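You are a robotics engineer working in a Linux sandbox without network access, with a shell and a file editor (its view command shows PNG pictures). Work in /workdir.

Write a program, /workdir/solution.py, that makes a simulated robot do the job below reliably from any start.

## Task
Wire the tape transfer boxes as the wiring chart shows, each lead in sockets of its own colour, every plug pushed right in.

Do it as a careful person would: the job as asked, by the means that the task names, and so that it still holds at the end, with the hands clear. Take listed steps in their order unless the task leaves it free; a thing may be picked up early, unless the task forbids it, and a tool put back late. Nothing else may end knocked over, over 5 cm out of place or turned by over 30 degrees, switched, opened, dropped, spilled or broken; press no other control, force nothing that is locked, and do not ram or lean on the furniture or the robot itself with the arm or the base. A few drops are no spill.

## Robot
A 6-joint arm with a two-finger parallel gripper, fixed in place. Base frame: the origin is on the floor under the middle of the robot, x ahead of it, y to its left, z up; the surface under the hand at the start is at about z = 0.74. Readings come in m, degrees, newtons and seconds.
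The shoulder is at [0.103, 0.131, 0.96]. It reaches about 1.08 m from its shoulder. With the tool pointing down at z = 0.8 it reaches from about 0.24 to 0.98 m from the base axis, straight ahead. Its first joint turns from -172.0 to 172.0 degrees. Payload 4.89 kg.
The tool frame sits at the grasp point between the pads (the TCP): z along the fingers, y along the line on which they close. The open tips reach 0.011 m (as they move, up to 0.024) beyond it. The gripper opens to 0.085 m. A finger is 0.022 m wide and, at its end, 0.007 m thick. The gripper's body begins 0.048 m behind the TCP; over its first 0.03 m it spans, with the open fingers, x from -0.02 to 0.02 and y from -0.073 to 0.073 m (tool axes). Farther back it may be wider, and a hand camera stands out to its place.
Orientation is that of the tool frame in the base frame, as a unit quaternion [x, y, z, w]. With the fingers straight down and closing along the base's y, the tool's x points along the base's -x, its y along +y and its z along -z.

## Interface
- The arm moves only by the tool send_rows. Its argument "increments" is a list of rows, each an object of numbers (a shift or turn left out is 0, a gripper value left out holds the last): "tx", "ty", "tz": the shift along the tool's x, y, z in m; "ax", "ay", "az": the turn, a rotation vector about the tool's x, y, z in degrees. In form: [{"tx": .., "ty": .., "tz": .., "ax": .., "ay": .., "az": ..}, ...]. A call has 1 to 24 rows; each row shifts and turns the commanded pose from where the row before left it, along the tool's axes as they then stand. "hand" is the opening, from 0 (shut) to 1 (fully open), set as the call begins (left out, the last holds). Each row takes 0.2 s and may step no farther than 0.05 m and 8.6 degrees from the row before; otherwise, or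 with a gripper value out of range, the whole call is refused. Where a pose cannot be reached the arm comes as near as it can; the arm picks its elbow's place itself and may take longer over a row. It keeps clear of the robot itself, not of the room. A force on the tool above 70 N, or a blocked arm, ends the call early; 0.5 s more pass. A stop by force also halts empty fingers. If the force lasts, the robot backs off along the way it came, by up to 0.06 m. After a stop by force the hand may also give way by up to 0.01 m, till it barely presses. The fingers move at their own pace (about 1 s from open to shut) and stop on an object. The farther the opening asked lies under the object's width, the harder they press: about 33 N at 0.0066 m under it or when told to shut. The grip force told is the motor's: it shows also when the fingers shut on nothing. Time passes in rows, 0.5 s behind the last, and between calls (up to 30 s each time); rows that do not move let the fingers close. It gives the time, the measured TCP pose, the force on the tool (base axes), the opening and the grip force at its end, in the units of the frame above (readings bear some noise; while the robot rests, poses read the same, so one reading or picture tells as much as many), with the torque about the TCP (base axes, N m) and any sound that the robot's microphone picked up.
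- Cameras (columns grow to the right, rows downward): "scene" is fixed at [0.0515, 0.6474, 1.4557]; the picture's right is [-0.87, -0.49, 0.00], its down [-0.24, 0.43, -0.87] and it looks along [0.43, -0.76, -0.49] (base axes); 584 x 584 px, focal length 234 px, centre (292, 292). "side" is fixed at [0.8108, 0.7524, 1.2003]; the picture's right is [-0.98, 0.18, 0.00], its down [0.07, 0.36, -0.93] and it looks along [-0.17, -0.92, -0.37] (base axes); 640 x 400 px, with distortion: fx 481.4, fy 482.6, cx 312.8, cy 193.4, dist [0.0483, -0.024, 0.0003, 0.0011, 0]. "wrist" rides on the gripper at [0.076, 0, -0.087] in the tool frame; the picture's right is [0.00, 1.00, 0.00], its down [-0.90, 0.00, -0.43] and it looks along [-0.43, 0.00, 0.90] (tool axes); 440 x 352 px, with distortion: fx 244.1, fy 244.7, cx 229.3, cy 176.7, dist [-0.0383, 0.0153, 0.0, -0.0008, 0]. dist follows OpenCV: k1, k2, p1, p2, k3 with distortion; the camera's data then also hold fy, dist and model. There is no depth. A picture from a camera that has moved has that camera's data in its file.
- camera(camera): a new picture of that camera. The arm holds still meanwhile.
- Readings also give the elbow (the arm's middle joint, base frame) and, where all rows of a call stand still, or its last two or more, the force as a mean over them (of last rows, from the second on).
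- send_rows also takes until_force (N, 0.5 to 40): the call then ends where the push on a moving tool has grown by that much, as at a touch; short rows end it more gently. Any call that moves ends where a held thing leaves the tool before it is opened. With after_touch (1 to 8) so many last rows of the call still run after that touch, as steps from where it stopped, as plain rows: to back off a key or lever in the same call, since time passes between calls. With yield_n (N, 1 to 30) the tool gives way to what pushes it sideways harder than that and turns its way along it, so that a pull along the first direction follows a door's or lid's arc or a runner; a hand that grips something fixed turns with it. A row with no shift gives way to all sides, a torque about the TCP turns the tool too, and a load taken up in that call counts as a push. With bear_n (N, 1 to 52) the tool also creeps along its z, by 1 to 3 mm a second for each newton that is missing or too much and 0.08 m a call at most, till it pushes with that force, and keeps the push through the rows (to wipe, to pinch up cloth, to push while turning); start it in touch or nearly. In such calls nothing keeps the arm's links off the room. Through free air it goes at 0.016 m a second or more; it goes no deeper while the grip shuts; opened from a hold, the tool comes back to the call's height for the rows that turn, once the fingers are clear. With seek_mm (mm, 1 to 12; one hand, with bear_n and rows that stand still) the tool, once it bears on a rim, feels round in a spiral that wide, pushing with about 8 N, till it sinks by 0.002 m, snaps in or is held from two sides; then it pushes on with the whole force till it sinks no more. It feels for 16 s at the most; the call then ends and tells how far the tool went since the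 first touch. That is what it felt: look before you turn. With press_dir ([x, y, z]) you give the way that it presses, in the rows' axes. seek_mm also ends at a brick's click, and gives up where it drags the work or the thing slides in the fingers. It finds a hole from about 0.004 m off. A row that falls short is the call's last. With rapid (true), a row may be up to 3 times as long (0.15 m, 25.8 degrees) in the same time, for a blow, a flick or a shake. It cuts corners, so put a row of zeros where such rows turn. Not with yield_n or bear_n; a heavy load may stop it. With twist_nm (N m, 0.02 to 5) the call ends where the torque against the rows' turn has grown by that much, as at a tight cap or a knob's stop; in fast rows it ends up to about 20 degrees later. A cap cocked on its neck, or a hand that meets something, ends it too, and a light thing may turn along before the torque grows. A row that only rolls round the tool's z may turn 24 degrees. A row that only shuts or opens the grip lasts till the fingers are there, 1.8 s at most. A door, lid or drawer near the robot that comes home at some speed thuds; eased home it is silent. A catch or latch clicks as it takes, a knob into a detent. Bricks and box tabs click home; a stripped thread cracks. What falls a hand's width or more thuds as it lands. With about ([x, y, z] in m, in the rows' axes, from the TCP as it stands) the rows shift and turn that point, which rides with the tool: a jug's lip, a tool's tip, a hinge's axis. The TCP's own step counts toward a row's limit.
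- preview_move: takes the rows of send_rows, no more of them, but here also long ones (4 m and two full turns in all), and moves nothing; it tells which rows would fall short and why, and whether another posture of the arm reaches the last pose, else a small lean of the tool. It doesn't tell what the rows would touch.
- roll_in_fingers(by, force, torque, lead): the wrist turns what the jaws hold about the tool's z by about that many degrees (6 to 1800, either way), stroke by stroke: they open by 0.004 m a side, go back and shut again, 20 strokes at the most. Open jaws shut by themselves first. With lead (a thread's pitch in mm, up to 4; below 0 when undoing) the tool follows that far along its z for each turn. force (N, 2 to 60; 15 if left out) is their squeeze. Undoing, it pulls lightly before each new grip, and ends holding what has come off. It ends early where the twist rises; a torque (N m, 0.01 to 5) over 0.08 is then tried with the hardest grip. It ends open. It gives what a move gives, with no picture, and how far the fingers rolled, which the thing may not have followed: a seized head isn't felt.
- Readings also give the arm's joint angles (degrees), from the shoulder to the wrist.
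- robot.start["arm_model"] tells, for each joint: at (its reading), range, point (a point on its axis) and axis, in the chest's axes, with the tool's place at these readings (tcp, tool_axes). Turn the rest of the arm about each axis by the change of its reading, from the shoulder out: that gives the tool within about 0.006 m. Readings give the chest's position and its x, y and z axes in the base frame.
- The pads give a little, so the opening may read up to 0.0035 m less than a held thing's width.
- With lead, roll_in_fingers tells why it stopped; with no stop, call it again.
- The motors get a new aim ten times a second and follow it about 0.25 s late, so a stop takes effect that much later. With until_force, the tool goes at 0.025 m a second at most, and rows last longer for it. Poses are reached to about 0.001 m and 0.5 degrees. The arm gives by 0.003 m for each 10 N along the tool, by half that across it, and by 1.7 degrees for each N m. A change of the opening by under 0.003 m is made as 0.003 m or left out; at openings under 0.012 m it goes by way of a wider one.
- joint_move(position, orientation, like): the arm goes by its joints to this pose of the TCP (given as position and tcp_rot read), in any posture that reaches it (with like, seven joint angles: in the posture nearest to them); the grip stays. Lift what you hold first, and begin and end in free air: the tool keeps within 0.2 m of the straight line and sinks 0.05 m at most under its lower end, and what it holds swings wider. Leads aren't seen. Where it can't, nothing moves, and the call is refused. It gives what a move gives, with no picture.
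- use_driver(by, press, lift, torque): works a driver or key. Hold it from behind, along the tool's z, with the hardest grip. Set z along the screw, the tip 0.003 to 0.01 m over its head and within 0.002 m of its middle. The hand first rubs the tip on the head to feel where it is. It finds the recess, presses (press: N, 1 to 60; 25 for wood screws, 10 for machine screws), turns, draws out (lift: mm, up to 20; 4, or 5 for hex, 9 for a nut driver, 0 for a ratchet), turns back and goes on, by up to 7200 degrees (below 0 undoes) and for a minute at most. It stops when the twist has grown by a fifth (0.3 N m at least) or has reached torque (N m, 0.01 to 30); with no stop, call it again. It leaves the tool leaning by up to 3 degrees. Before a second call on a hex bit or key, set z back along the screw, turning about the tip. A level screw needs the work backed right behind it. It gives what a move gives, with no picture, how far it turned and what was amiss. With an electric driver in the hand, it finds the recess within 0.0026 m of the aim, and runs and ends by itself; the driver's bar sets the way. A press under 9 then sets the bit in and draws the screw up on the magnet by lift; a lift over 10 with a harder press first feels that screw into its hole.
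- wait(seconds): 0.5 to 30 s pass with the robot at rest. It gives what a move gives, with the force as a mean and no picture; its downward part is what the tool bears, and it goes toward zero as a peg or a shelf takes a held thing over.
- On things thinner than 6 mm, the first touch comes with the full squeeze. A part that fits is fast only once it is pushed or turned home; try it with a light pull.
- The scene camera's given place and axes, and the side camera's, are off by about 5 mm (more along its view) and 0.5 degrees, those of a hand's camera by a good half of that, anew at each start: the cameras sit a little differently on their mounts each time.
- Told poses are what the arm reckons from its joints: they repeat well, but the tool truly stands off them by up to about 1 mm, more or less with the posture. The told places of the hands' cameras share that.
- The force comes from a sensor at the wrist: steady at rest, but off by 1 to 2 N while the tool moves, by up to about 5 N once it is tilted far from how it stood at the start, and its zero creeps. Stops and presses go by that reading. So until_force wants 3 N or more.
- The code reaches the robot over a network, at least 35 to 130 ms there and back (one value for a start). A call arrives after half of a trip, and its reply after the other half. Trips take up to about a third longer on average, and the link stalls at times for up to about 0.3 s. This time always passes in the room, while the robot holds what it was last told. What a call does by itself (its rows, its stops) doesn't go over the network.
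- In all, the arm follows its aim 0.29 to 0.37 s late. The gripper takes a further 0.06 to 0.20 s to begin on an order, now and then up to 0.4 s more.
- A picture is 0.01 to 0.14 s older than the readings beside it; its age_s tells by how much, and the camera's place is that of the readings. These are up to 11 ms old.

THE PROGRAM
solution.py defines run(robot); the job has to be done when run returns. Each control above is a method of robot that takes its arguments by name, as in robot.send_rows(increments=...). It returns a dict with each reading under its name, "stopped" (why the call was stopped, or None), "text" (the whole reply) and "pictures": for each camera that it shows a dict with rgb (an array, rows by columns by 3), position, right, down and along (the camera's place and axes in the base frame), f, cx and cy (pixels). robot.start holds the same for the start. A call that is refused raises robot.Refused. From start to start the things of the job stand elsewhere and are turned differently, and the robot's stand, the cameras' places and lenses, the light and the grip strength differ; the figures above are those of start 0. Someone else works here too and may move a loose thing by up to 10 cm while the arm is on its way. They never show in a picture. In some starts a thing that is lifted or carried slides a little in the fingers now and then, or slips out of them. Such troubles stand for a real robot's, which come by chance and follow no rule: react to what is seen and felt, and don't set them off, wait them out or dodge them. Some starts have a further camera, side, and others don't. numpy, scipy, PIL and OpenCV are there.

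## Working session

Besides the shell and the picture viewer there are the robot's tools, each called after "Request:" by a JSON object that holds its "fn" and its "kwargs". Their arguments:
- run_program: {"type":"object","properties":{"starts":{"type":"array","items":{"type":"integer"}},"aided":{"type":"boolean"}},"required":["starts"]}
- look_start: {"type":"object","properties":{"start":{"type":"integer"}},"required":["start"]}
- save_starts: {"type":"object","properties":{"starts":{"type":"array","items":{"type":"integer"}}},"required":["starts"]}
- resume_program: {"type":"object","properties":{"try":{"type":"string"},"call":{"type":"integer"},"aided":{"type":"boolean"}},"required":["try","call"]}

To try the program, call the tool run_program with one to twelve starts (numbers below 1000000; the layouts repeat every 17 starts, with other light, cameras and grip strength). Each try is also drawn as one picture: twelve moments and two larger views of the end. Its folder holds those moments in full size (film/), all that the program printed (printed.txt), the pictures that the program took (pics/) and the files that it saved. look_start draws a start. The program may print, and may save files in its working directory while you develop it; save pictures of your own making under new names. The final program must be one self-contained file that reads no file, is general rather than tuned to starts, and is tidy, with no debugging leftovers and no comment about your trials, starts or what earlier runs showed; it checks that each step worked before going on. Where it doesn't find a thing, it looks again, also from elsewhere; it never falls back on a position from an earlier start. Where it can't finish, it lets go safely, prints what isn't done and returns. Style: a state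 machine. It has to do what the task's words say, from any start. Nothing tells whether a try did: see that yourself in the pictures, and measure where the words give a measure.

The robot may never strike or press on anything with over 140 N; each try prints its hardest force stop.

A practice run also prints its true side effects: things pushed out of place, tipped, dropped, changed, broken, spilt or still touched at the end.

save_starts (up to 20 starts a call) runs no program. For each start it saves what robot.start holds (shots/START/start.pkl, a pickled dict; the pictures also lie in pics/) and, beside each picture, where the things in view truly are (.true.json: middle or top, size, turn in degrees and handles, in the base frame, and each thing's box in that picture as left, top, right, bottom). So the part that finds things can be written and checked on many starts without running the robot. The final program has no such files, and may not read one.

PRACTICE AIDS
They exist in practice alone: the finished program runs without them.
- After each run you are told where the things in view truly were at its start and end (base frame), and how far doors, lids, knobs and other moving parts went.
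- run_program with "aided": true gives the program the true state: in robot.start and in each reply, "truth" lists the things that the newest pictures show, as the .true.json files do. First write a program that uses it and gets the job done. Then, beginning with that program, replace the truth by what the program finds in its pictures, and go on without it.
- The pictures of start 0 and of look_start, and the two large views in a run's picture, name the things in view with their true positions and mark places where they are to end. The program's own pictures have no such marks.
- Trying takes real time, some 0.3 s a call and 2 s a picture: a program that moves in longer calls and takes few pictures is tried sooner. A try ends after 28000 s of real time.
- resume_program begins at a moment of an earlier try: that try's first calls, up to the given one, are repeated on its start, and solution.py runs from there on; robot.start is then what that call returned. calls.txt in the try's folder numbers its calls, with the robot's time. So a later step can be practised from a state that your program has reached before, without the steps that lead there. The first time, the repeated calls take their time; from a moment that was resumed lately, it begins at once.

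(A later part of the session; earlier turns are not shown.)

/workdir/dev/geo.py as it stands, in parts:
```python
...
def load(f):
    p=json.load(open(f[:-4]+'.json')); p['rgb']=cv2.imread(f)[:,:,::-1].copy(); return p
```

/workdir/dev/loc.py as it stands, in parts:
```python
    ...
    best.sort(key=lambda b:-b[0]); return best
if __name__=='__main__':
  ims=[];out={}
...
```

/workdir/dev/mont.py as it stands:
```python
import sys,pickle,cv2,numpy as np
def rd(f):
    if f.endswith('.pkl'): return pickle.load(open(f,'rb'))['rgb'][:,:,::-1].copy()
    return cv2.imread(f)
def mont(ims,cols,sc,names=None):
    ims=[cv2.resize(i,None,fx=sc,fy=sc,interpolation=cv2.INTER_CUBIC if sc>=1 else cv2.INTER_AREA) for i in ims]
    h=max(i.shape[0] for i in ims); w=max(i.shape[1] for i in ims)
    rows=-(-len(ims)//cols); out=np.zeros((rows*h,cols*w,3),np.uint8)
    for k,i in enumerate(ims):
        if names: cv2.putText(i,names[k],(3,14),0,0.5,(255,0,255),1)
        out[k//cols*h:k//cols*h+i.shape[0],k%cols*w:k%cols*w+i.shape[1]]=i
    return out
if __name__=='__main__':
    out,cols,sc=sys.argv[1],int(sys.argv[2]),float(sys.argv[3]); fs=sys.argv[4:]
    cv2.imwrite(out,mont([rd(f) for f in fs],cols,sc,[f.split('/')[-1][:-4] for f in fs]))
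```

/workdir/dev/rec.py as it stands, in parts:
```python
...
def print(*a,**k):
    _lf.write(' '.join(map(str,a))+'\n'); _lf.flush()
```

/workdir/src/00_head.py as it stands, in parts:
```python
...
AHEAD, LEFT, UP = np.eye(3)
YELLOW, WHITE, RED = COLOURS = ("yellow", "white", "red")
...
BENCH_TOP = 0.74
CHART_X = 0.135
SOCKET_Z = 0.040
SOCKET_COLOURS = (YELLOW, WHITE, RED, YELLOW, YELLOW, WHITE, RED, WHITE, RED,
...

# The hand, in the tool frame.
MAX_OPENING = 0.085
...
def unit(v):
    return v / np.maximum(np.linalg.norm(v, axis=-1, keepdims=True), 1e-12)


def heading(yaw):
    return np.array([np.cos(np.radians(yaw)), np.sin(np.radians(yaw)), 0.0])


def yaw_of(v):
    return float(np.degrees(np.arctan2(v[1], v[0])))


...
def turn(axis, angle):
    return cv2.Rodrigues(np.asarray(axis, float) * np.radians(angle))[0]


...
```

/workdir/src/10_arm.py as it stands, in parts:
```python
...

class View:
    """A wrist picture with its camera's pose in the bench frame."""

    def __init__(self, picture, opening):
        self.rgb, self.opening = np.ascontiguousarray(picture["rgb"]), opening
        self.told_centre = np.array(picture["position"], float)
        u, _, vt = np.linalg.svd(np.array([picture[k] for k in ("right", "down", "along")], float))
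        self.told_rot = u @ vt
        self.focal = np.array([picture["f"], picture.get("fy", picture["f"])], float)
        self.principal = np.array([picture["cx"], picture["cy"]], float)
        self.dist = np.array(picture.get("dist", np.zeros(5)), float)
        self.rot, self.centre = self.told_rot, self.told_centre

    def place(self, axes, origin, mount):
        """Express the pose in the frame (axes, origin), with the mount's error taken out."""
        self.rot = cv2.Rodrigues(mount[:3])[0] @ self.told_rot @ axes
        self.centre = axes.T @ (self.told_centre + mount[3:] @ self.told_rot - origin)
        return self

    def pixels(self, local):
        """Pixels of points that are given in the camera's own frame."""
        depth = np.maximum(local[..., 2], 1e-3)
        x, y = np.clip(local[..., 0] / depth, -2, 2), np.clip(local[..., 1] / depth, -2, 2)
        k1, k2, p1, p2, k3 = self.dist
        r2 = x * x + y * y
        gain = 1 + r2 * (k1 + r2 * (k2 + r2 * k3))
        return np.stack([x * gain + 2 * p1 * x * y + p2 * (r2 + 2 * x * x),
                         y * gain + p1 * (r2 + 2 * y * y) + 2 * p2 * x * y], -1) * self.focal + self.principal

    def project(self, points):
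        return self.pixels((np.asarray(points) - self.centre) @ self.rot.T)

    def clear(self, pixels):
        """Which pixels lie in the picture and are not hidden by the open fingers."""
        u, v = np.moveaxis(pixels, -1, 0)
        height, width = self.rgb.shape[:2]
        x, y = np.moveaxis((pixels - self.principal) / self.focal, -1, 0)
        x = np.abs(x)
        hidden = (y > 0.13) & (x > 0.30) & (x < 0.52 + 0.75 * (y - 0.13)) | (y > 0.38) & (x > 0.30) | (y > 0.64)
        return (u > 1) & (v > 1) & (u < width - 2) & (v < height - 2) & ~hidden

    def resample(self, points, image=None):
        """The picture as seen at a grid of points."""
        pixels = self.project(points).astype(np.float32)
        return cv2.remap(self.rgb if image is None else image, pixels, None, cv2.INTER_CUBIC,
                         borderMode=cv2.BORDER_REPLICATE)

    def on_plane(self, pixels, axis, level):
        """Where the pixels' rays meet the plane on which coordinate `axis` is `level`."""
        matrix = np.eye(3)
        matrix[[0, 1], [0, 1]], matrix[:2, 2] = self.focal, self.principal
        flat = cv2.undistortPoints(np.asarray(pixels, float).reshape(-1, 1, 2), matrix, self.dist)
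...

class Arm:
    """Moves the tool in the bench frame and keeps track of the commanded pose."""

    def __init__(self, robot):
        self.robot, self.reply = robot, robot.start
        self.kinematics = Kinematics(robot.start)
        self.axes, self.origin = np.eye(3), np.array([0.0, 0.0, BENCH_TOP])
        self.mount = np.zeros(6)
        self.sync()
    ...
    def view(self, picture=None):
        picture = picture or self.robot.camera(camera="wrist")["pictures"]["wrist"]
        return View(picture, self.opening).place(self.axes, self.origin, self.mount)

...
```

View /workdir/v/m.png

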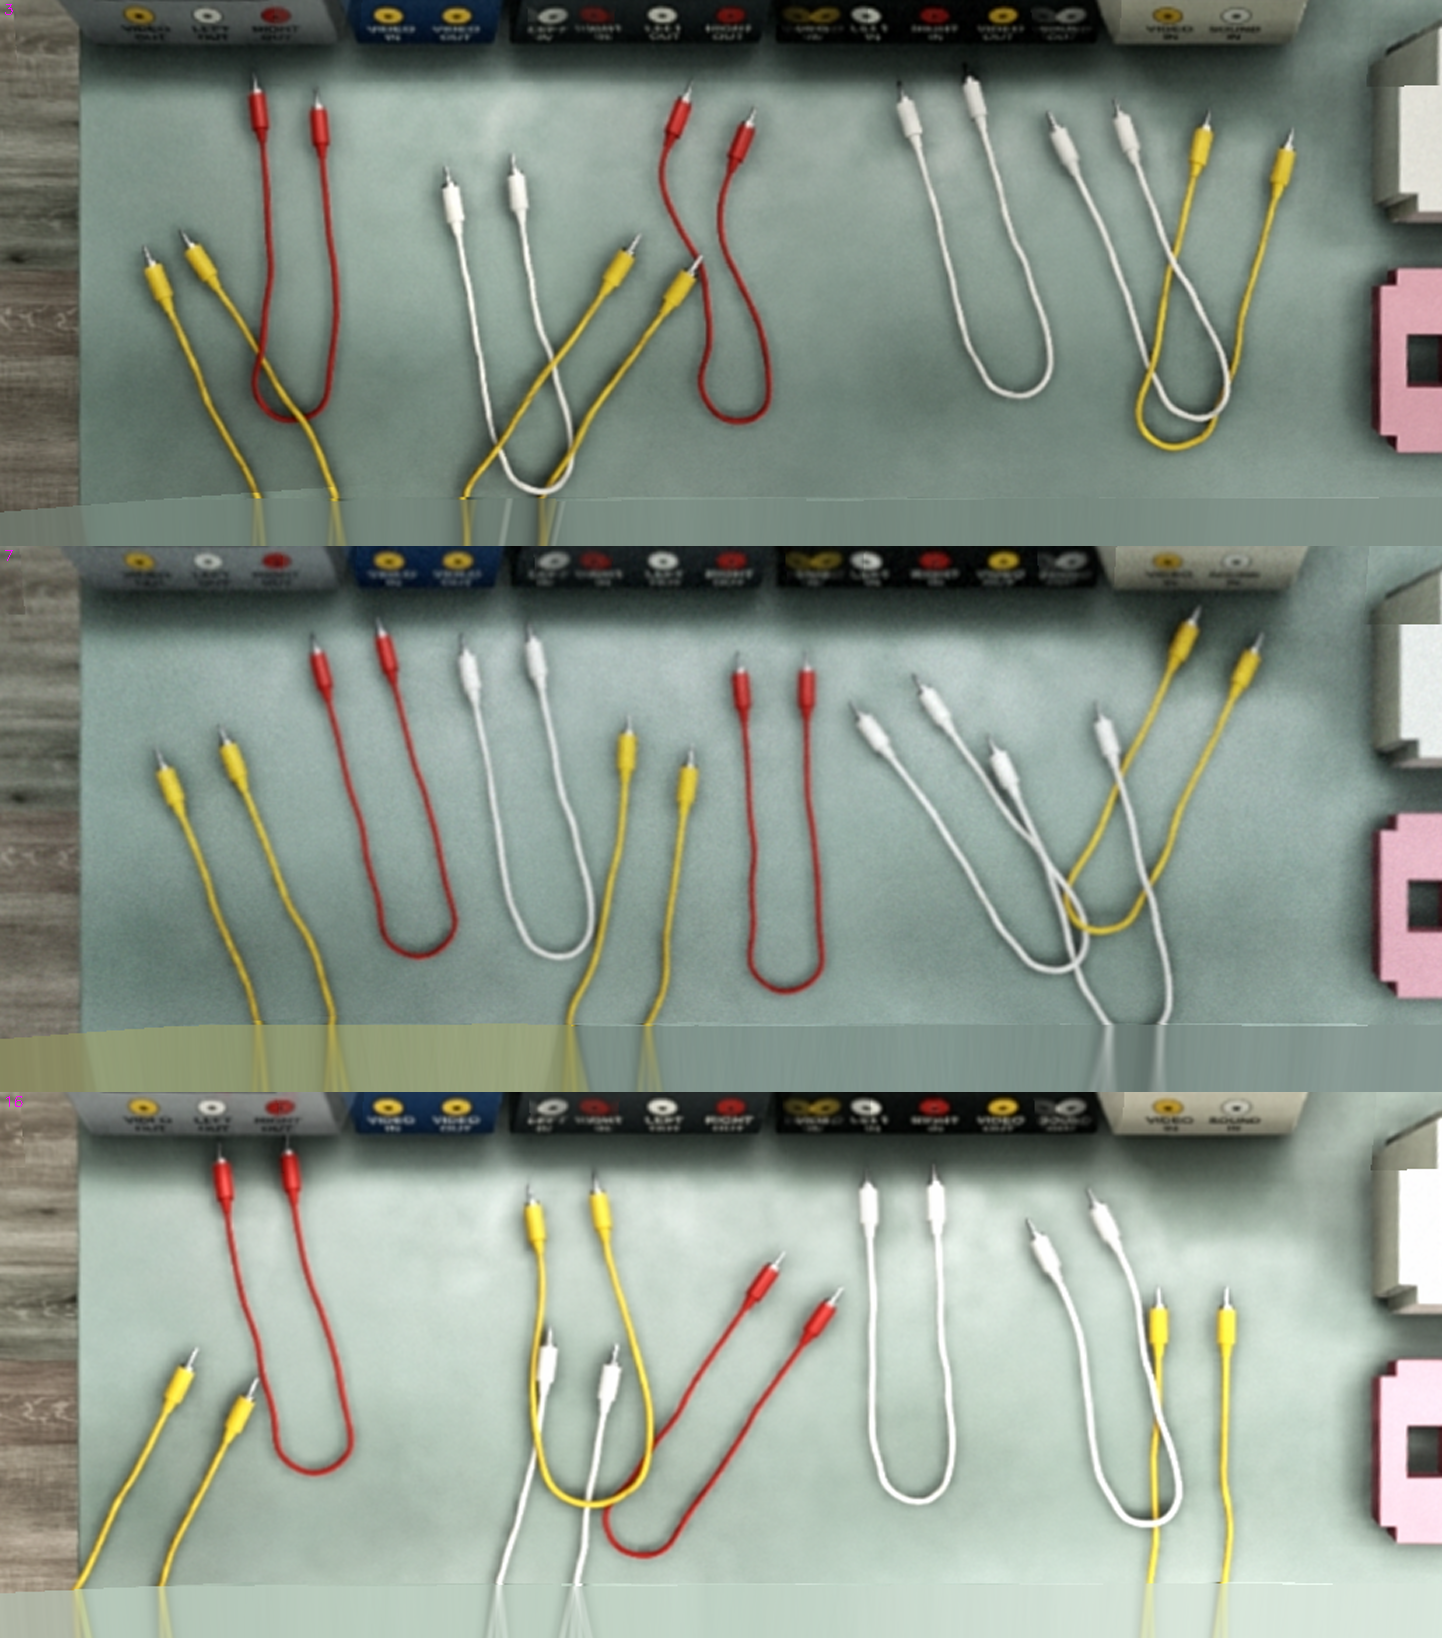

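```bash
cd /workdir; python - <<'E'
s=open('src/10_arm.py').read()
i=s.index("class View:"); j=s.index("class Arm:")
new='''class View:
    """A wrist picture, freed of distortion, with its camera's pose in the bench frame."""

    def __init__(self, picture):
        self.lens = np.array([[picture["f"], 0, picture["cx"]],
                              [0, picture.get("fy", picture["f"]), picture["cy"]], [0, 0, 1]], float)
        raw = np.ascontiguousarray(picture["rgb"])
        maps = cv2.initUndistortRectifyMap(self.lens, np.array(picture.get("dist", np.zeros(5)), float),
                                           None, self.lens, raw.shape[1::-1], cv2.CV_32FC1)
        self.rgb = cv2.remap(raw, *maps, cv2.INTER_LANCZOS4, borderMode=cv2.BORDER_REPLICATE)
        u, _, vt = np.linalg.svd(np.array([picture[k] for k in ("right", "down", "along")], float))
        self.rot = self.told_rot = u @ vt
        self.centre = self.told_centre = np.array(picture["position"], float)

    def place(self, axes, origin, mount):
        """Express the pose in the frame (axes, origin), with the mount's error taken out."""
        self.rot = cv2.Rodrigues(mount[:3])[0] @ self.told_rot @ axes
        self.centre = axes.T @ (self.told_centre + mount[3:] @ self.told_rot - origin)
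        return self

    def project(self, points):
        local = (np.asarray(points) - self.centre) @ (self.lens @ self.rot).T
        return local[..., :2] / np.maximum(local[..., 2:], 1e-3)

    def on_plane(self, pixels, axis, level):
        """Where the pixels' rays meet the plane on which coordinate `axis` is `level`."""
        rays = np.insert(np.asarray(pixels, float), 2, 1.0, axis=-1) @ np.linalg.inv(self.lens).T @ self.rot
        return self.centre + rays * ((level - self.centre[axis]) / rays[..., axis, None])

    def clear(self, pixels):
        """Which pixels lie in the picture and are not hidden by the open fingers."""
        u, v = np.moveaxis(pixels, -1, 0)
        height, width = self.rgb.shape[:2]
        x, y = np.abs(u - self.lens[0, 2]) / self.lens[0, 0], (v - self.lens[1, 2]) / self.lens[1, 1]
        hidden = (y > 0.11) & (x > 0.29) & (x < 0.56 + 0.8 * (y - 0.11)) | (y > 0.38) & (x > 0.29) | (y > 0.62)
        return (u > 1) & (v > 1) & (u < width - 2) & (v < height - 2) & ~hidden

    def resample(self, points, image=None):
        """The picture, or a map made from it, as seen at a grid of points."""
        return cv2.remap(self.rgb if image is None else image, self.project(points).astype(np.float32), None,
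                         cv2.INTER_CUBIC, borderMode=cv2.BORDER_REPLICATE)


'''
s=s[:i]+new+s[j:]
s=s.replace("View(picture, self.opening)","View(picture)")
open('src/10_arm.py','w').write(s)
E
cat > dev/lib.py <<'E'
import sys,glob,pickle,types,cv2,numpy as np,os,time
sys.path.insert(0,'/workdir/dev')
from mont import mont
np.set_printoptions(precision=3,suppress=True,linewidth=170)
S=types.ModuleType('S'); sys.modules['S']=S
exec(compile(''.join(open(f).read() for f in sorted(glob.glob('/workdir/src/*.py'))),'S','exec'),S.__dict__)
def views(run):
    V,axes,origin=pickle.load(open(f'/workdir/runs/{run}/views.pkl','rb')); out={}
    for k,d in V.items():
        v=S.View(dict(rgb=d['rgb'],f=d['focal'][0],fy=d['focal'][1],cx=d['principal'][0],cy=d['principal'][1],dist=d['dist'],position=d['told_centre'],right=d['told_rot'][0],down=d['told_rot'][1],along=d['told_rot'][2]))
        v.rot,v.centre=d['rot'],d['centre']; out[k]=v
    return out,axes,origin
def log(run):
    out=[]
    with open(f'/workdir/runs/{run}/log.pkl','rb') as f:
        while True:
            try: out.append(pickle.load(f))
            except Exception: return out
def show(ims,cols,sc,names=None,fn='m'):
    ims=[np.repeat(np.clip(i*255,0,255).astype(np.uint8)[...,None],3,2) if i.ndim==2 else i for i in ims]
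    cv2.imwrite(f'/workdir/v/{fn}.png',mont([np.ascontiguousarray(i[:,:,::-1]) for i in ims],cols,sc,names))
E
cat > dev/t1.py <<'E'
from lib import *
def tints(view):
    rgb=view.rgb
    px=np.stack(np.meshgrid(np.arange(rgb.shape[1]),np.arange(rgb.shape[0])),-1)
    g=view.on_plane(px,2,0.0)
    valid=view.clear(px)&(g[...,0]<0.0)
    size=int(0.055*view.lens[0,0]/view.centre[2])|1
    bg=cv2.medianBlur(rgb,size).astype(np.float32)
    table=np.median(rgb[valid&(g[...,0]>-0.3)&(g[...,1]<0.52)&(g[...,1]>-0.35)],0)
    r,gg,b=((rgb-bg)/table).astype(np.float32).transpose(2,0,1)
    yellow=gg-b; red=r-gg-0.35*np.maximum(yellow,0); white=np.minimum(r+b-gg,1.3*b)
    return valid,table,yellow,red,white
ims=[]
for s in (3,7,16,11):
    V,ax,o=views(f'009_start{s}')
    v=V['t1']; valid,table,y,r,w=tints(v)
    print(s,table,[np.percentile(m[valid],[50,90,99,99.8]) for m in (y,r,w)])
    ims+=[v.rgb,y*valid/0.8,r*valid/0.8,w*valid/0.4]
show(ims,4,1.0)
E
cd dev; python t1.py
```

```text
3 [128. 144. 133.] [array([-0.001,  0.014,  0.602,  0.814]), array([-0.002,  0.049,  0.541,  0.846]), array([-0.007,  0.064,  0.701,  0.919])]
7 [148. 168. 159.] [array([-0.002,  0.018,  0.546,  0.74 ]), array([-0.002,  0.047,  0.493,  0.765]), array([-0.007,  0.064,  0.548,  0.674])]
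16 [194. 210. 196.] [array([-0.001,  0.011,  0.571,  0.7  ]), array([-0.001,  0.021,  0.477,  0.744]), array([-0.004,  0.049,  0.439,  0.542])]
11 [154. 173. 158.] [array([-0.001,  0.014,  0.591,  0.681]), array([-0.001,  0.027,  0.471,  0.772]), array([-0.002,  0.064,  0.527,  0.724])]
```

View /workdir/v/m.png

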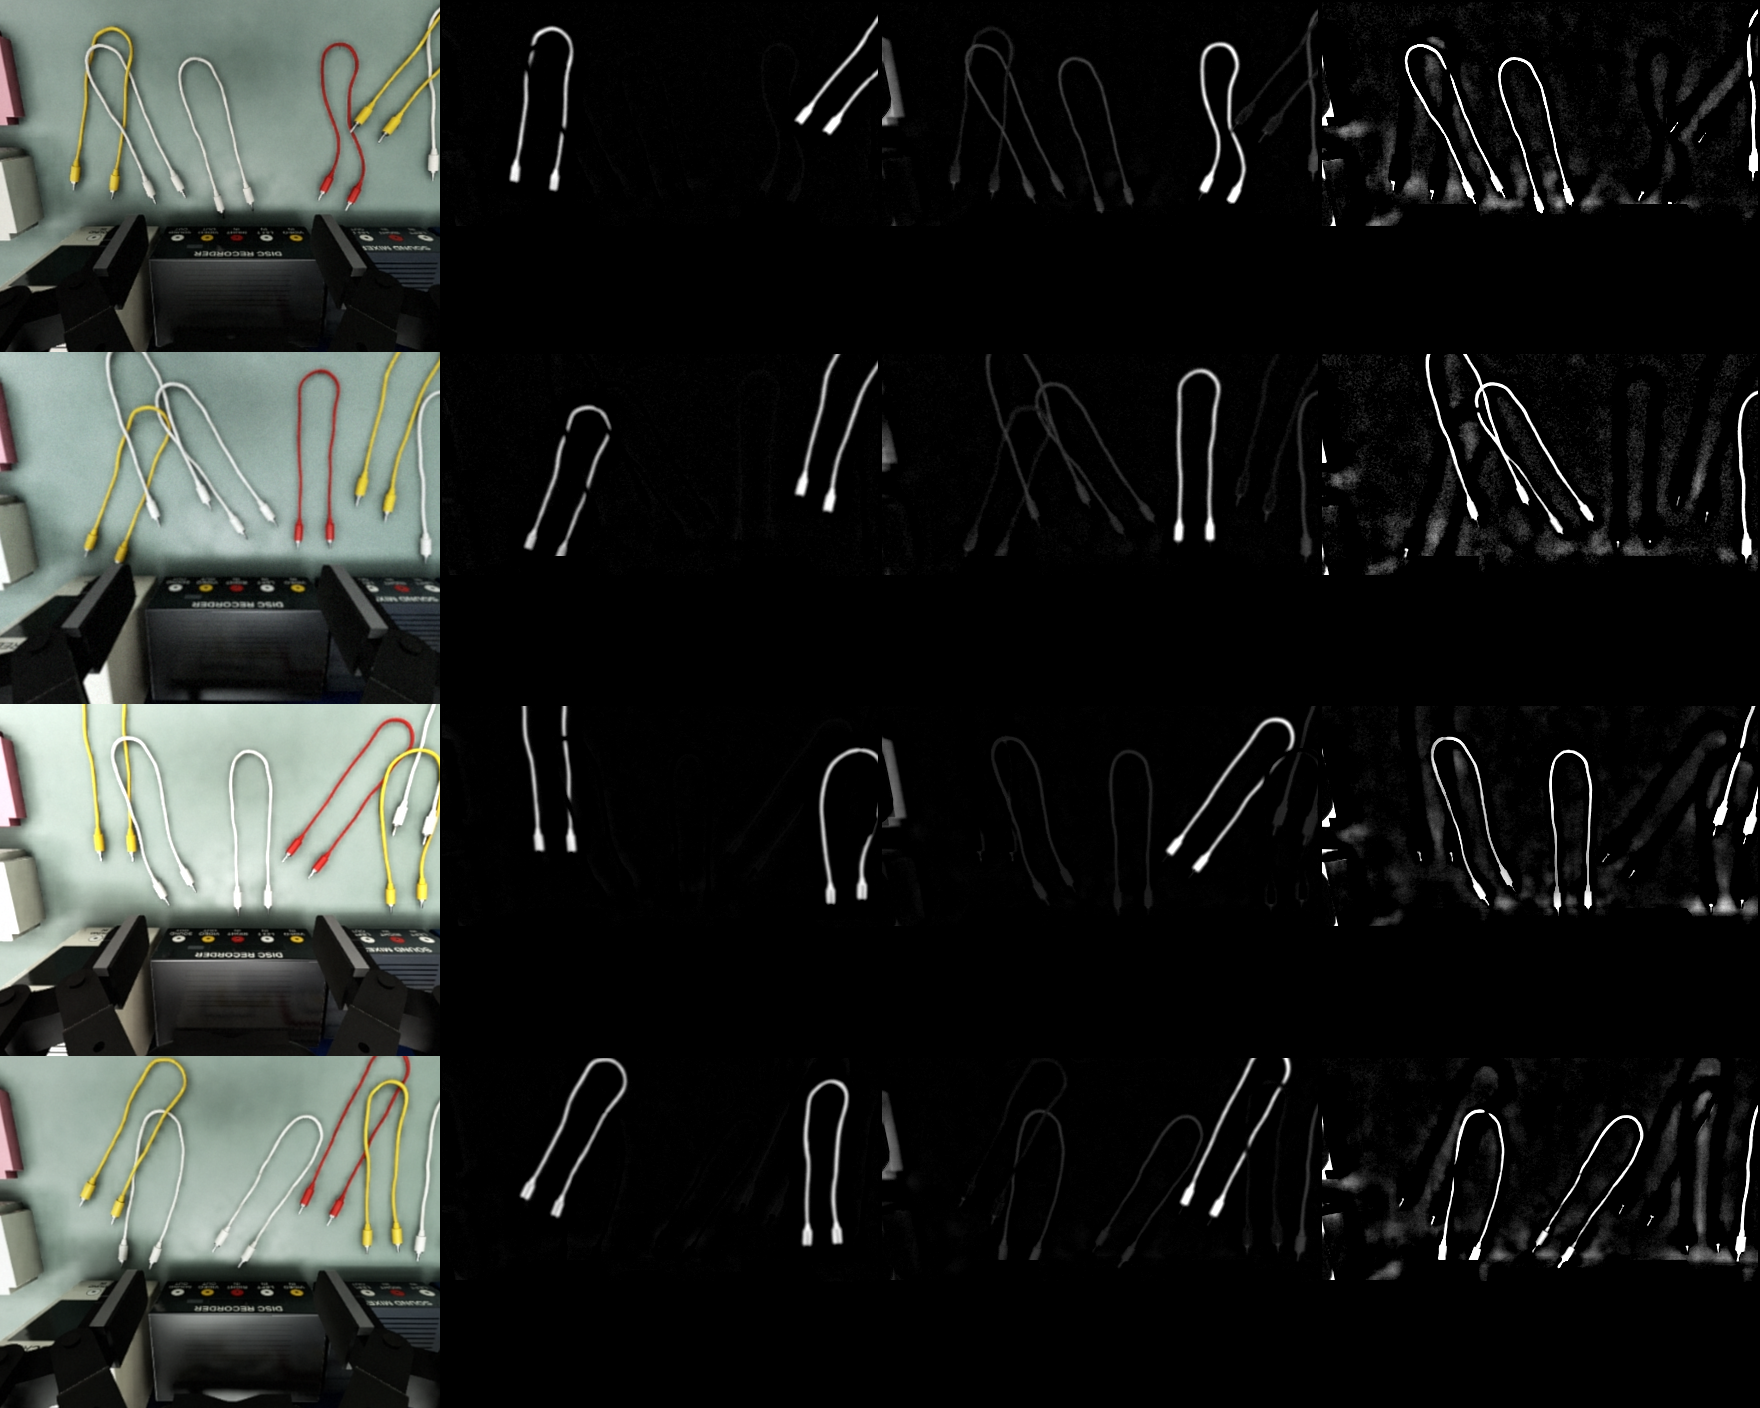

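```bash
cd /workdir; cat > src/40_leads.py <<'E'


# ---------------------------------------------------------------- plugs and cords

@dataclass(eq=False)
class Plug:
    colour: str
    centre: np.ndarray          # the middle of its body
    axis: np.ndarray            # towards its pin
    score: float = 1.0
    socket: int = None

    def at(self, along):
        return self.centre + np.multiply.outer(along, self.axis)

    @property
    def yaw(self):
        return yaw_of(self.axis)

    @property
    def pitch(self):
        return float(np.degrees(np.arcsin(self.axis[2])))

    def same_as(self, other):
        return (self.colour == other.colour and np.linalg.norm(self.centre - other.centre) < 0.008
                and self.axis @ other.axis > 0.95)


@dataclass(eq=False)
class Lead:
    plugs: tuple
    cord: np.ndarray            # points from the first plug to the second
    cost: float = 0.0           # how badly the pictures bear it out

    @property
    def colour(self):
        return self.plugs[0].colour


class Tints:
    """How much of each lead colour a view shows over the bench top, from 0 to about 1."""

    def __init__(self, view):
        self.view = view
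        pixels = np.mgrid[:view.rgb.shape[0], :view.rgb.shape[1]][::-1].transpose(1, 2, 0)
        x, y, _ = view.on_plane(pixels, 2, 0.0).transpose(2, 0, 1)
        self.valid = (view.clear(pixels) & (x < 0.006)).astype(np.float32)
        top = np.median(view.rgb[(self.valid > 0) & (x > BENCH_FRONT) & (y < BENCH_LEFT)], axis=0)
        ground = cv2.medianBlur(view.rgb, int(0.055 * view.lens[0, 0] / view.centre[2]) | 1)
        r, g, b = ((view.rgb - ground.astype(np.float32)) / top.astype(np.float32)).transpose(2, 0, 1)
        white = np.minimum(r + b - g, 1.3 * b)
        self.maps = {YELLOW: (g - b) / 0.65,
                     RED: (r - g - 0.35 * np.maximum(g - b, 0) - 0.3 * np.maximum(white, 0)) / 0.7,
                     WHITE: white / np.clip(1.3 * (255 / top.mean() - 1), 0.2, 0.65)}
        self.maps = {colour: np.clip(tint, 0, 1.2).astype(np.float32) for colour, tint in self.maps.items()}

    def sample(self, points, image):
        pixels = self.view.project(points).astype(np.float32)
        return cv2.remap(image, pixels, None, cv2.INTER_LINEAR)


class Volume:
    """The space over the bench top, with the colour that several views agree on at each place."""

    CORNER = np.array([-0.45, -0.48, 0.002])
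    CELL = np.array([0.0015, 0.0015, 0.004])
    SHAPE = (300, 760, 15)

    def __init__(self, tints):
        total = np.zeros((self.SHAPE[2], *self.SHAPE[:2], 4), np.float32)
        for tint in tints:
            view = tint.view
            layers = np.dstack([np.minimum(tint.maps[colour] / 0.7, 1) for colour in COLOURS] + [tint.valid])
            layers[..., :3] *= layers[..., 3:]
            first, last = np.clip((view.centre[1] + np.array([-0.4, 0.4]) - self.CORNER[1]) / self.CELL[1],
                                  0, self.SHAPE[1]).astype(int)
            for level in range(self.SHAPE[2]):
                corner = self.CORNER + self.CELL * (0, first, level) - view.centre
                warp = view.lens @ view.rot @ np.c_[LEFT * self.CELL, AHEAD * self.CELL, corner]
                total[level, :, first:last] += cv2.warpPerspective(
                    layers, warp, (last - first, self.SHAPE[0]), flags=cv2.INTER_LINEAR | cv2.WARP_INVERSE_MAP)
        self.seen = total[..., 3] > 0.5
        self.tint = {colour: total[..., k] / np.maximum(total[..., 3], 1) for k, colour in enumerate(COLOURS)}

    def index(self, points):
        cells = np.clip(np.rint((points - self.CORNER) / self.CELL).astype(int), 0, np.array(self.SHAPE) - 1)
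        return cells[..., 2], cells[..., 0], cells[..., 1]

    def lumps(self, colour, count):
        """The places that are most thickly of this colour."""
        thick = np.array([cv2.blur(level, (7, 7)) for level in self.tint[colour]])
        best = thick.max(0)
        rows, columns = np.nonzero((best == cv2.dilate(best, np.ones((11, 11)))) & (best > 0.45))
        order = np.argsort(-best[rows, columns])[:count]
        return self.CORNER + self.CELL * np.c_[rows, columns, thick[:, rows, columns].argmax(0)][order]


def plug_outline():
    """Sample places (along, across) round a plug's outline, and weights that sum to 1 on a plug."""
    body = np.arange(-10, 11, 4)
    inside = [(s, w, 1.0) for s in body for w in (-4.2, 4.2)] + [(-11.5, -3.5, 1), (-11.5, 3.5, 1), (11, -3, 1), (11, 3, 1)]
    inside += [(s, 0, 1.0) for s in (-17, -22, -27, -33)]
    outside = [(s, w, 1.0) for s in body for w in (-8, 8)] + [(s, w, 1.0) for s in (-16.5, 16) for w in (-5.8, 5.8)]
    outside += [(s, 0, 1.0) for s in (22, 28, 34, 40)]
    table = np.array(inside + [(s, w, -weight) for s, w, weight in outside])
    return table[:, 0] / 1000, table[:, 1] / 1000, table[:, 2] / len(inside)


def plug_scores(tints, colour, poses):
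    """How well plugs at these poses (x, y, z, yaw, pitch) match the views."""
    along, across, weights = plug_outline()
    yaw, pitch = np.radians(poses[:, 3:].T)
    axes = np.c_[np.cos(yaw) * np.cos(pitch), np.sin(yaw) * np.cos(pitch), np.sin(pitch)]
    scores = []
    for tint in tints:
        sideways = unit(np.cross(axes, poses[:, :3] - tint.view.centre))
        points = poses[:, None, :3] + along[:, None] * axes[:, None] + across[:, None] * sideways[:, None]
        scores.append(tint.sample(points, tint.maps[colour]) @ weights)
    return np.mean(scores, axis=0)


def fit_plug(tints, colour, place, yaws=range(0, 360, 15)):
    """The plug that best matches the views near `place`, or None if they don't show the place."""
    tints = [tint for tint in tints if tint.sample(place + 0.012 * np.array([[AHEAD, -AHEAD, LEFT, -LEFT]]),
                                                   tint.valid).min() > 0.99]
    tints = sorted(tints, key=lambda tint: np.linalg.norm(tint.view.centre - place))[:3]
    if not tints:
        return None
    poses = np.array([[*(place + s * heading(yaw)), yaw, 0] for yaw in yaws for s in np.arange(-0.012, 0.013, 0.004)])
    steps = np.array(list(itertools.product((-1, 0, 1), repeat=5))) * [0.002, 0.002, 0.003, 7, 7]
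    for scale in (1, 1, 0.6, 0.6, 0.3, 0.3, 0.15, 0.15, 0.07, 0):
        lowest = poses[:, 2] - 0.013 * np.abs(np.sin(np.radians(poses[:, 4]))) - PLUG_RADIUS
        scores = plug_scores(tints, colour, poses) - np.abs(lowest) - 30 * np.maximum(-0.002 - lowest, 0) \
            - 0.0005 * np.abs(poses[:, 4])
        best = poses[np.argmax(scores)]
        poses = best + scale * steps
    return Plug(colour, best[:3], turn(UP, best[3]) @ turn(LEFT, -best[4]) @ AHEAD, float(scores.max()))


def trace_cord(volume, plug, others):
    """Follow the cord from a plug: for each other plug that it may reach, (cost, points)."""
    stride, width = 0.006, 260
    tint = np.where(volume.seen, volume.tint[plug.colour], np.float32(0.6))
    bends, climbs = (grid.ravel() for grid in np.meshgrid(np.radians([-24, -15, -8, -3, 0, 3, 8, 15, 24]),
                                                          [0.0, -0.003, 0.003]))
    effort = 2.0 * bends ** 2 + 25 * np.abs(climbs)
    points, yaws, costs = plug.at(PLUG_TAIL)[None], np.radians([plug.yaw + 180]), np.zeros(1)
    history, arrivals = [(points, None)], {}
    for count in range(1, round((CORD_LENGTH + 0.04) / stride)):
        yaws = (yaws[:, None] + bends).ravel()
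        parents = np.repeat(np.arange(len(points)), len(bends))
        points = points[parents] + np.c_[stride * np.cos(yaws), stride * np.sin(yaws), np.tile(climbs, len(points))]
        points[:, 2] = np.clip(points[:, 2], 0.002, 0.058)
        costs = (costs[:, None] + effort).ravel() + 1 - tint[volume.index(points)] + points[:, 2]
        order = np.argsort(costs)
        cells = np.c_[points / (0.003, 0.003, 0.008), yaws % (2 * np.pi) / 0.25][order].astype(int) @ (1, 1000, 10 ** 6, 10 ** 8)
        keep = order[np.sort(np.unique(cells, return_index=True)[1])[:width]]
        points, yaws, costs = points[keep], yaws[keep], costs[keep]
        history.append((points, parents[keep]))
        if count * stride > CORD_LENGTH - 0.07:
            for other in others:
                total = costs + ((count * stride - CORD_LENGTH) / 0.015) ** 2 + 4 * (1 - np.cos(yaws - np.radians(other.yaw))) \
                    + np.sum(((points - other.at(PLUG_TAIL)) / (0.005, 0.005, 0.01)) ** 2, axis=1)
                if total.min() < arrivals.get(other, (np.inf,))[0]:
                    arrivals[other] = (float(total.min()), count, int(total.argmin()))
    found = {}
    for other, (cost, count, index) in arrivals.items():
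        cord = []
        for points, parents in history[count::-1]:
            cord.append(points[index])
            index = None if parents is None else parents[index]
        found[other] = (cost, np.array(cord[::-1]))
    return found
E
python - <<'E'
s=open('/workdir/src/00_head.py').read()
s=s.replace("CHART_X = 0.135\n","BENCH_FRONT, BENCH_LEFT = -0.33, 0.53\nCHART_X = 0.135\n")
s=s.replace("# The hand, in the tool frame.","""# A lead. Places on a plug are measured from the middle of its body towards its pin.
PLUG_TIP, PLUG_TAIL, PLUG_RADIUS = 0.0285, -0.0215, 0.006
PIN_DEPTH = 0.012
CORD_LENGTH = 0.44

# The hand, in the tool frame.""")
open('/workdir/src/00_head.py','w').write(s)
E
cat > dev/t2.py <<'E'
from lib import *
def mosaic(vs,z=0.004,cell=0.001):
    x,y=np.meshgrid(np.arange(0.03,-0.40,-cell),np.arange(0.60,-0.45,-cell),indexing='ij')
    P=np.stack([x,y,np.full_like(x,z)],-1); acc=0;w=0
    for v in vs:
        yc=v.on_plane(v.lens[:2,2],2,0)[1]
        ww=(v.clear(v.project(P))+1e-12)*np.exp(-np.abs(y-yc)/0.02)
        acc=acc+v.resample(P)*ww[...,None]; w=w+ww
    return np.ascontiguousarray((acc/w[...,None]).astype(np.uint8))
def px(p): return np.rint(np.stack([(0.60-p[...,1])*1000,(0.03-p[...,0])*1000],-1)).astype(np.int32)
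if __name__=='__main__':
  ims=[]
  for s in map(int,sys.argv[1:]):
    V,ax,o=views(f'009_start{s}'); vs=[V[f't{k}'] for k in range(5)]
    t=time.time(); T=[S.Tints(v) for v in vs]; t1=time.time(); vol=S.Volume(T); t2=time.time()
    im=mosaic(vs)
    for c,n in zip(S.COLOURS,(6,6,4)):
        P=[S.fit_plug(T,c,p) for p in vol.lumps(c,n*3)]
        P=sorted([p for p in P if p],key=lambda p:-p.score); Q=[]
        for p in P:
            if all(np.linalg.norm(p.centre-q.centre)>0.011 for q in Q): Q.append(p)
        print(s,c,np.array([q.score for q in Q]))
        Q=Q[:n]
        for q in Q:
            f=S.trace_cord(vol,q,[o for o in Q if o is not q]); r=sorted(f.items(),key=lambda kv:kv[1][0])
            print('  ',np.round(q.centre*1000,1),round(q.yaw),round(q.pitch,1),[(Q.index(k),round(v[0],1),len(v[1])*6-6) for k,v in r[:3]])
            cv2.polylines(im,[px(r[0][1][1])],False,(255,0,255),1); cv2.arrowedLine(im,*map(tuple,px(q.at(np.array([-0.013,0.028]))).tolist()),(0,0,255),1)
    print(t1-t,t2-t1,time.time()-t2)
    ims.append(im)
  show(ims,1,1.3)
E
cd dev; python t2.py 3 7 16
```

```text
3 yellow [1.018 1.007 0.983 0.935 0.918 0.888 0.496 0.465 0.462 0.458 0.452 0.451 0.443 0.442 0.428 0.424]
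   [-171.6  466.5    6.7] 23 -2.1 [(3, 2623.7, 372), (2, 2657.9, 372), (1, 4694.3, 372)]
   [-157.5  435.9    6.9] 34 -6.1 [(3, 3277.4, 372), (2, 3355.6, 372), (0, 4725.5, 372)]
   [-162.5  138.8    7.4] -33 2.6 [(0, 2430.0, 372), (1, 2665.8, 372), (3, 5259.4, 372)]
   [-176.7   95.7    7.1] -34 4.7 [(0, 2570.8, 372), (1, 2725.6, 372), (2, 4612.6, 372)]
   [ -90.1 -335.7    6.2] -16 -1.1 [(5, 11.2, 414), (3, 5262.3, 378), (2, 6490.2, 378)]
   [ -76.2 -277.3    5.8] -14 0.0 [(4, 11.1, 414), (3, 6751.5, 372), (2, 8178.0, 372)]
3 white [0.841 0.814]
   [-222.7 -398.2   47.9] -7 9.1 [(1, 5052.2, 372)]
   [-224.2 -402.5   36.7] -3 19.1 [(0, 5324.7, 372)]
3 red [1.007 0.982 0.96  0.904 0.51  0.449 0.444 0.433 0.42  0.402 0.386 0.32 ]
   [-61.3 351.6   7.2] 5 1.6 [(1, 6.1, 420), (2, 3014.3, 402), (3, 4009.3, 402)]
   [-51.  395.1   7.4] 8 1.5 [(0, 5.8, 420), (2, 2154.1, 408), (3, 2980.6, 396)]
   [-55.8  95.2  10.4] -19 -18.7 [(3, 31.6, 414), (0, 2659.3, 396), (1, 3631.2, 396)]
   [-73.3  51.3   7.1] -21 0.0 [(2, 11.3, 420), (0, 2102.8, 402), (1, 2962.3, 414)]
0.10211706161499023 0.2332308292388916 1.8224678039550781
7 yellow [0.9   0.892 0.875 0.869 0.714 0.676 0.57  0.418 0.416 0.407 0.385 0.375 0.365 0.363 0.346 0.336 0.322]
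   [-141.7  457.9    5.7] 22 -0.6 [(3, 4504.8, 372), (2, 4617.3, 372), (1, 4955.4, 372)]
   [-124.2  413.2    6. ] 22 -3.7 [(3, 3176.8, 372), (2, 3429.8, 372), (0, 4953.6, 372)]
   [-118.6  132.5    6.9] -4 2.7 [(0, 3192.9, 372), (1, 3235.0, 372), (3, 4745.3, 372)]
   [-141.2   89.7    6.7] -8 3.2 [(1, 2958.0, 372), (0, 2967.3, 396), (2, 4128.2, 372)]
   [ -58.9 -309.     6.7] -26 -1.5 [(5, 12.9, 414), (3, 4126.0, 372), (2, 5123.6, 372)]
   [ -39.6 -265.3    9. ] -23 -13.9 [(4, 22.9, 420), (3, 5186.6, 372), (2, 6357.3, 372)]
7 white [0.714 0.663]
   [-226.4 -408.    20.8] 0 28.1 [(1, 5052.5, 372)]
   [-229.8 -414.2    6.3] -13 1.4 [(0, 5336.0, 372)]
7 red [0.88  0.875 0.819 0.796 0.558 0.442 0.441 0.404 0.373 0.357 0.345 0.34 ]
   [-60.2 350.7   6. ] 15 -1.1 [(1, 5.9, 420), (2, 2019.6, 372), (3, 2887.4, 372)]
   [-48.3 303.9   6.4] 16 -3.6 [(0, 9.8, 420), (2, 2923.1, 372), (3, 3950.6, 372)]
   [-74.4  50.7   6.9] 5 1.1 [(3, 6.2, 420), (1, 2916.3, 474), (0, 4039.3, 474)]
   [-73.4   4.4   7.4] 0 1.5 [(2, 6.4, 420), (1, 2002.5, 474), (0, 2952.2, 474)]
0.0886986255645752 0.17348718643188477 1.838266372680664
16 yellow [0.881 0.847 0.827 0.812 0.812 0.772 0.46  0.448 0.438 0.423 0.394 0.383 0.382 0.374 0.374 0.372 0.37 ]
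   [-179.7  452.6    6.4] -27 6.5 [(1, 5075.4, 372), (5, 13707.8, 372), (3, 15462.6, 372)]
   [-201.1  409.9    6.5] -27 6.1 [(0, 5399.6, 372), (5, 11721.1, 372), (3, 12987.0, 372)]
   [-137.7 -247.5    5.8] -2 1.2 [(4, 5056.8, 372), (3, 8996.8, 372), (5, 9792.9, 372)]
   [-57.  151.    6.2] 10 2.1 [(5, 8.0, 414), (1, 2120.6, 372), (0, 2776.2, 378)]
   [-138.7 -295.5    5.8] -2 0.1 [(2, 4322.2, 372), (3, 9570.3, 372), (5, 10528.8, 372)]
   [-64.9 198.3   5.8] 9 1.6 [(3, 7.8, 414), (1, 3176.6, 384), (0, 3991.7, 402)]
16 white [0.892 0.821]
   [-222.4 -398.4   47.9] -1 25.0 [(1, 5005.0, 372)]
   [-224.1 -402.7   36.3] -11 1.4 [(0, 5377.7, 372)]
16 red [0.814 0.808 0.773 0.763 0.423 0.372 0.369 0.347 0.336 0.329 0.326 0.291]
   [-132.6   -4.6    6.2] -35 1.6 [(1, 10.0, 420), (3, 3546.0, 372), (2, 4665.4, 372)]
   [-107.3   36.5    6.2] -35 1.6 [(0, 10.0, 420), (3, 4731.7, 372), (2, 5994.7, 372)]
   [-34.4 420.6   7.2] 7 -13.0 [(3, 5.5, 420), (1, 3519.8, 372), (0, 4636.0, 372)]
   [-29.1 372.9   6.4] 9 0.5 [(2, 5.6, 420), (1, 4761.4, 378), (0, 6035.2, 378)]
0.08882546424865723 0.1853642463684082 1.8484768867492676
```

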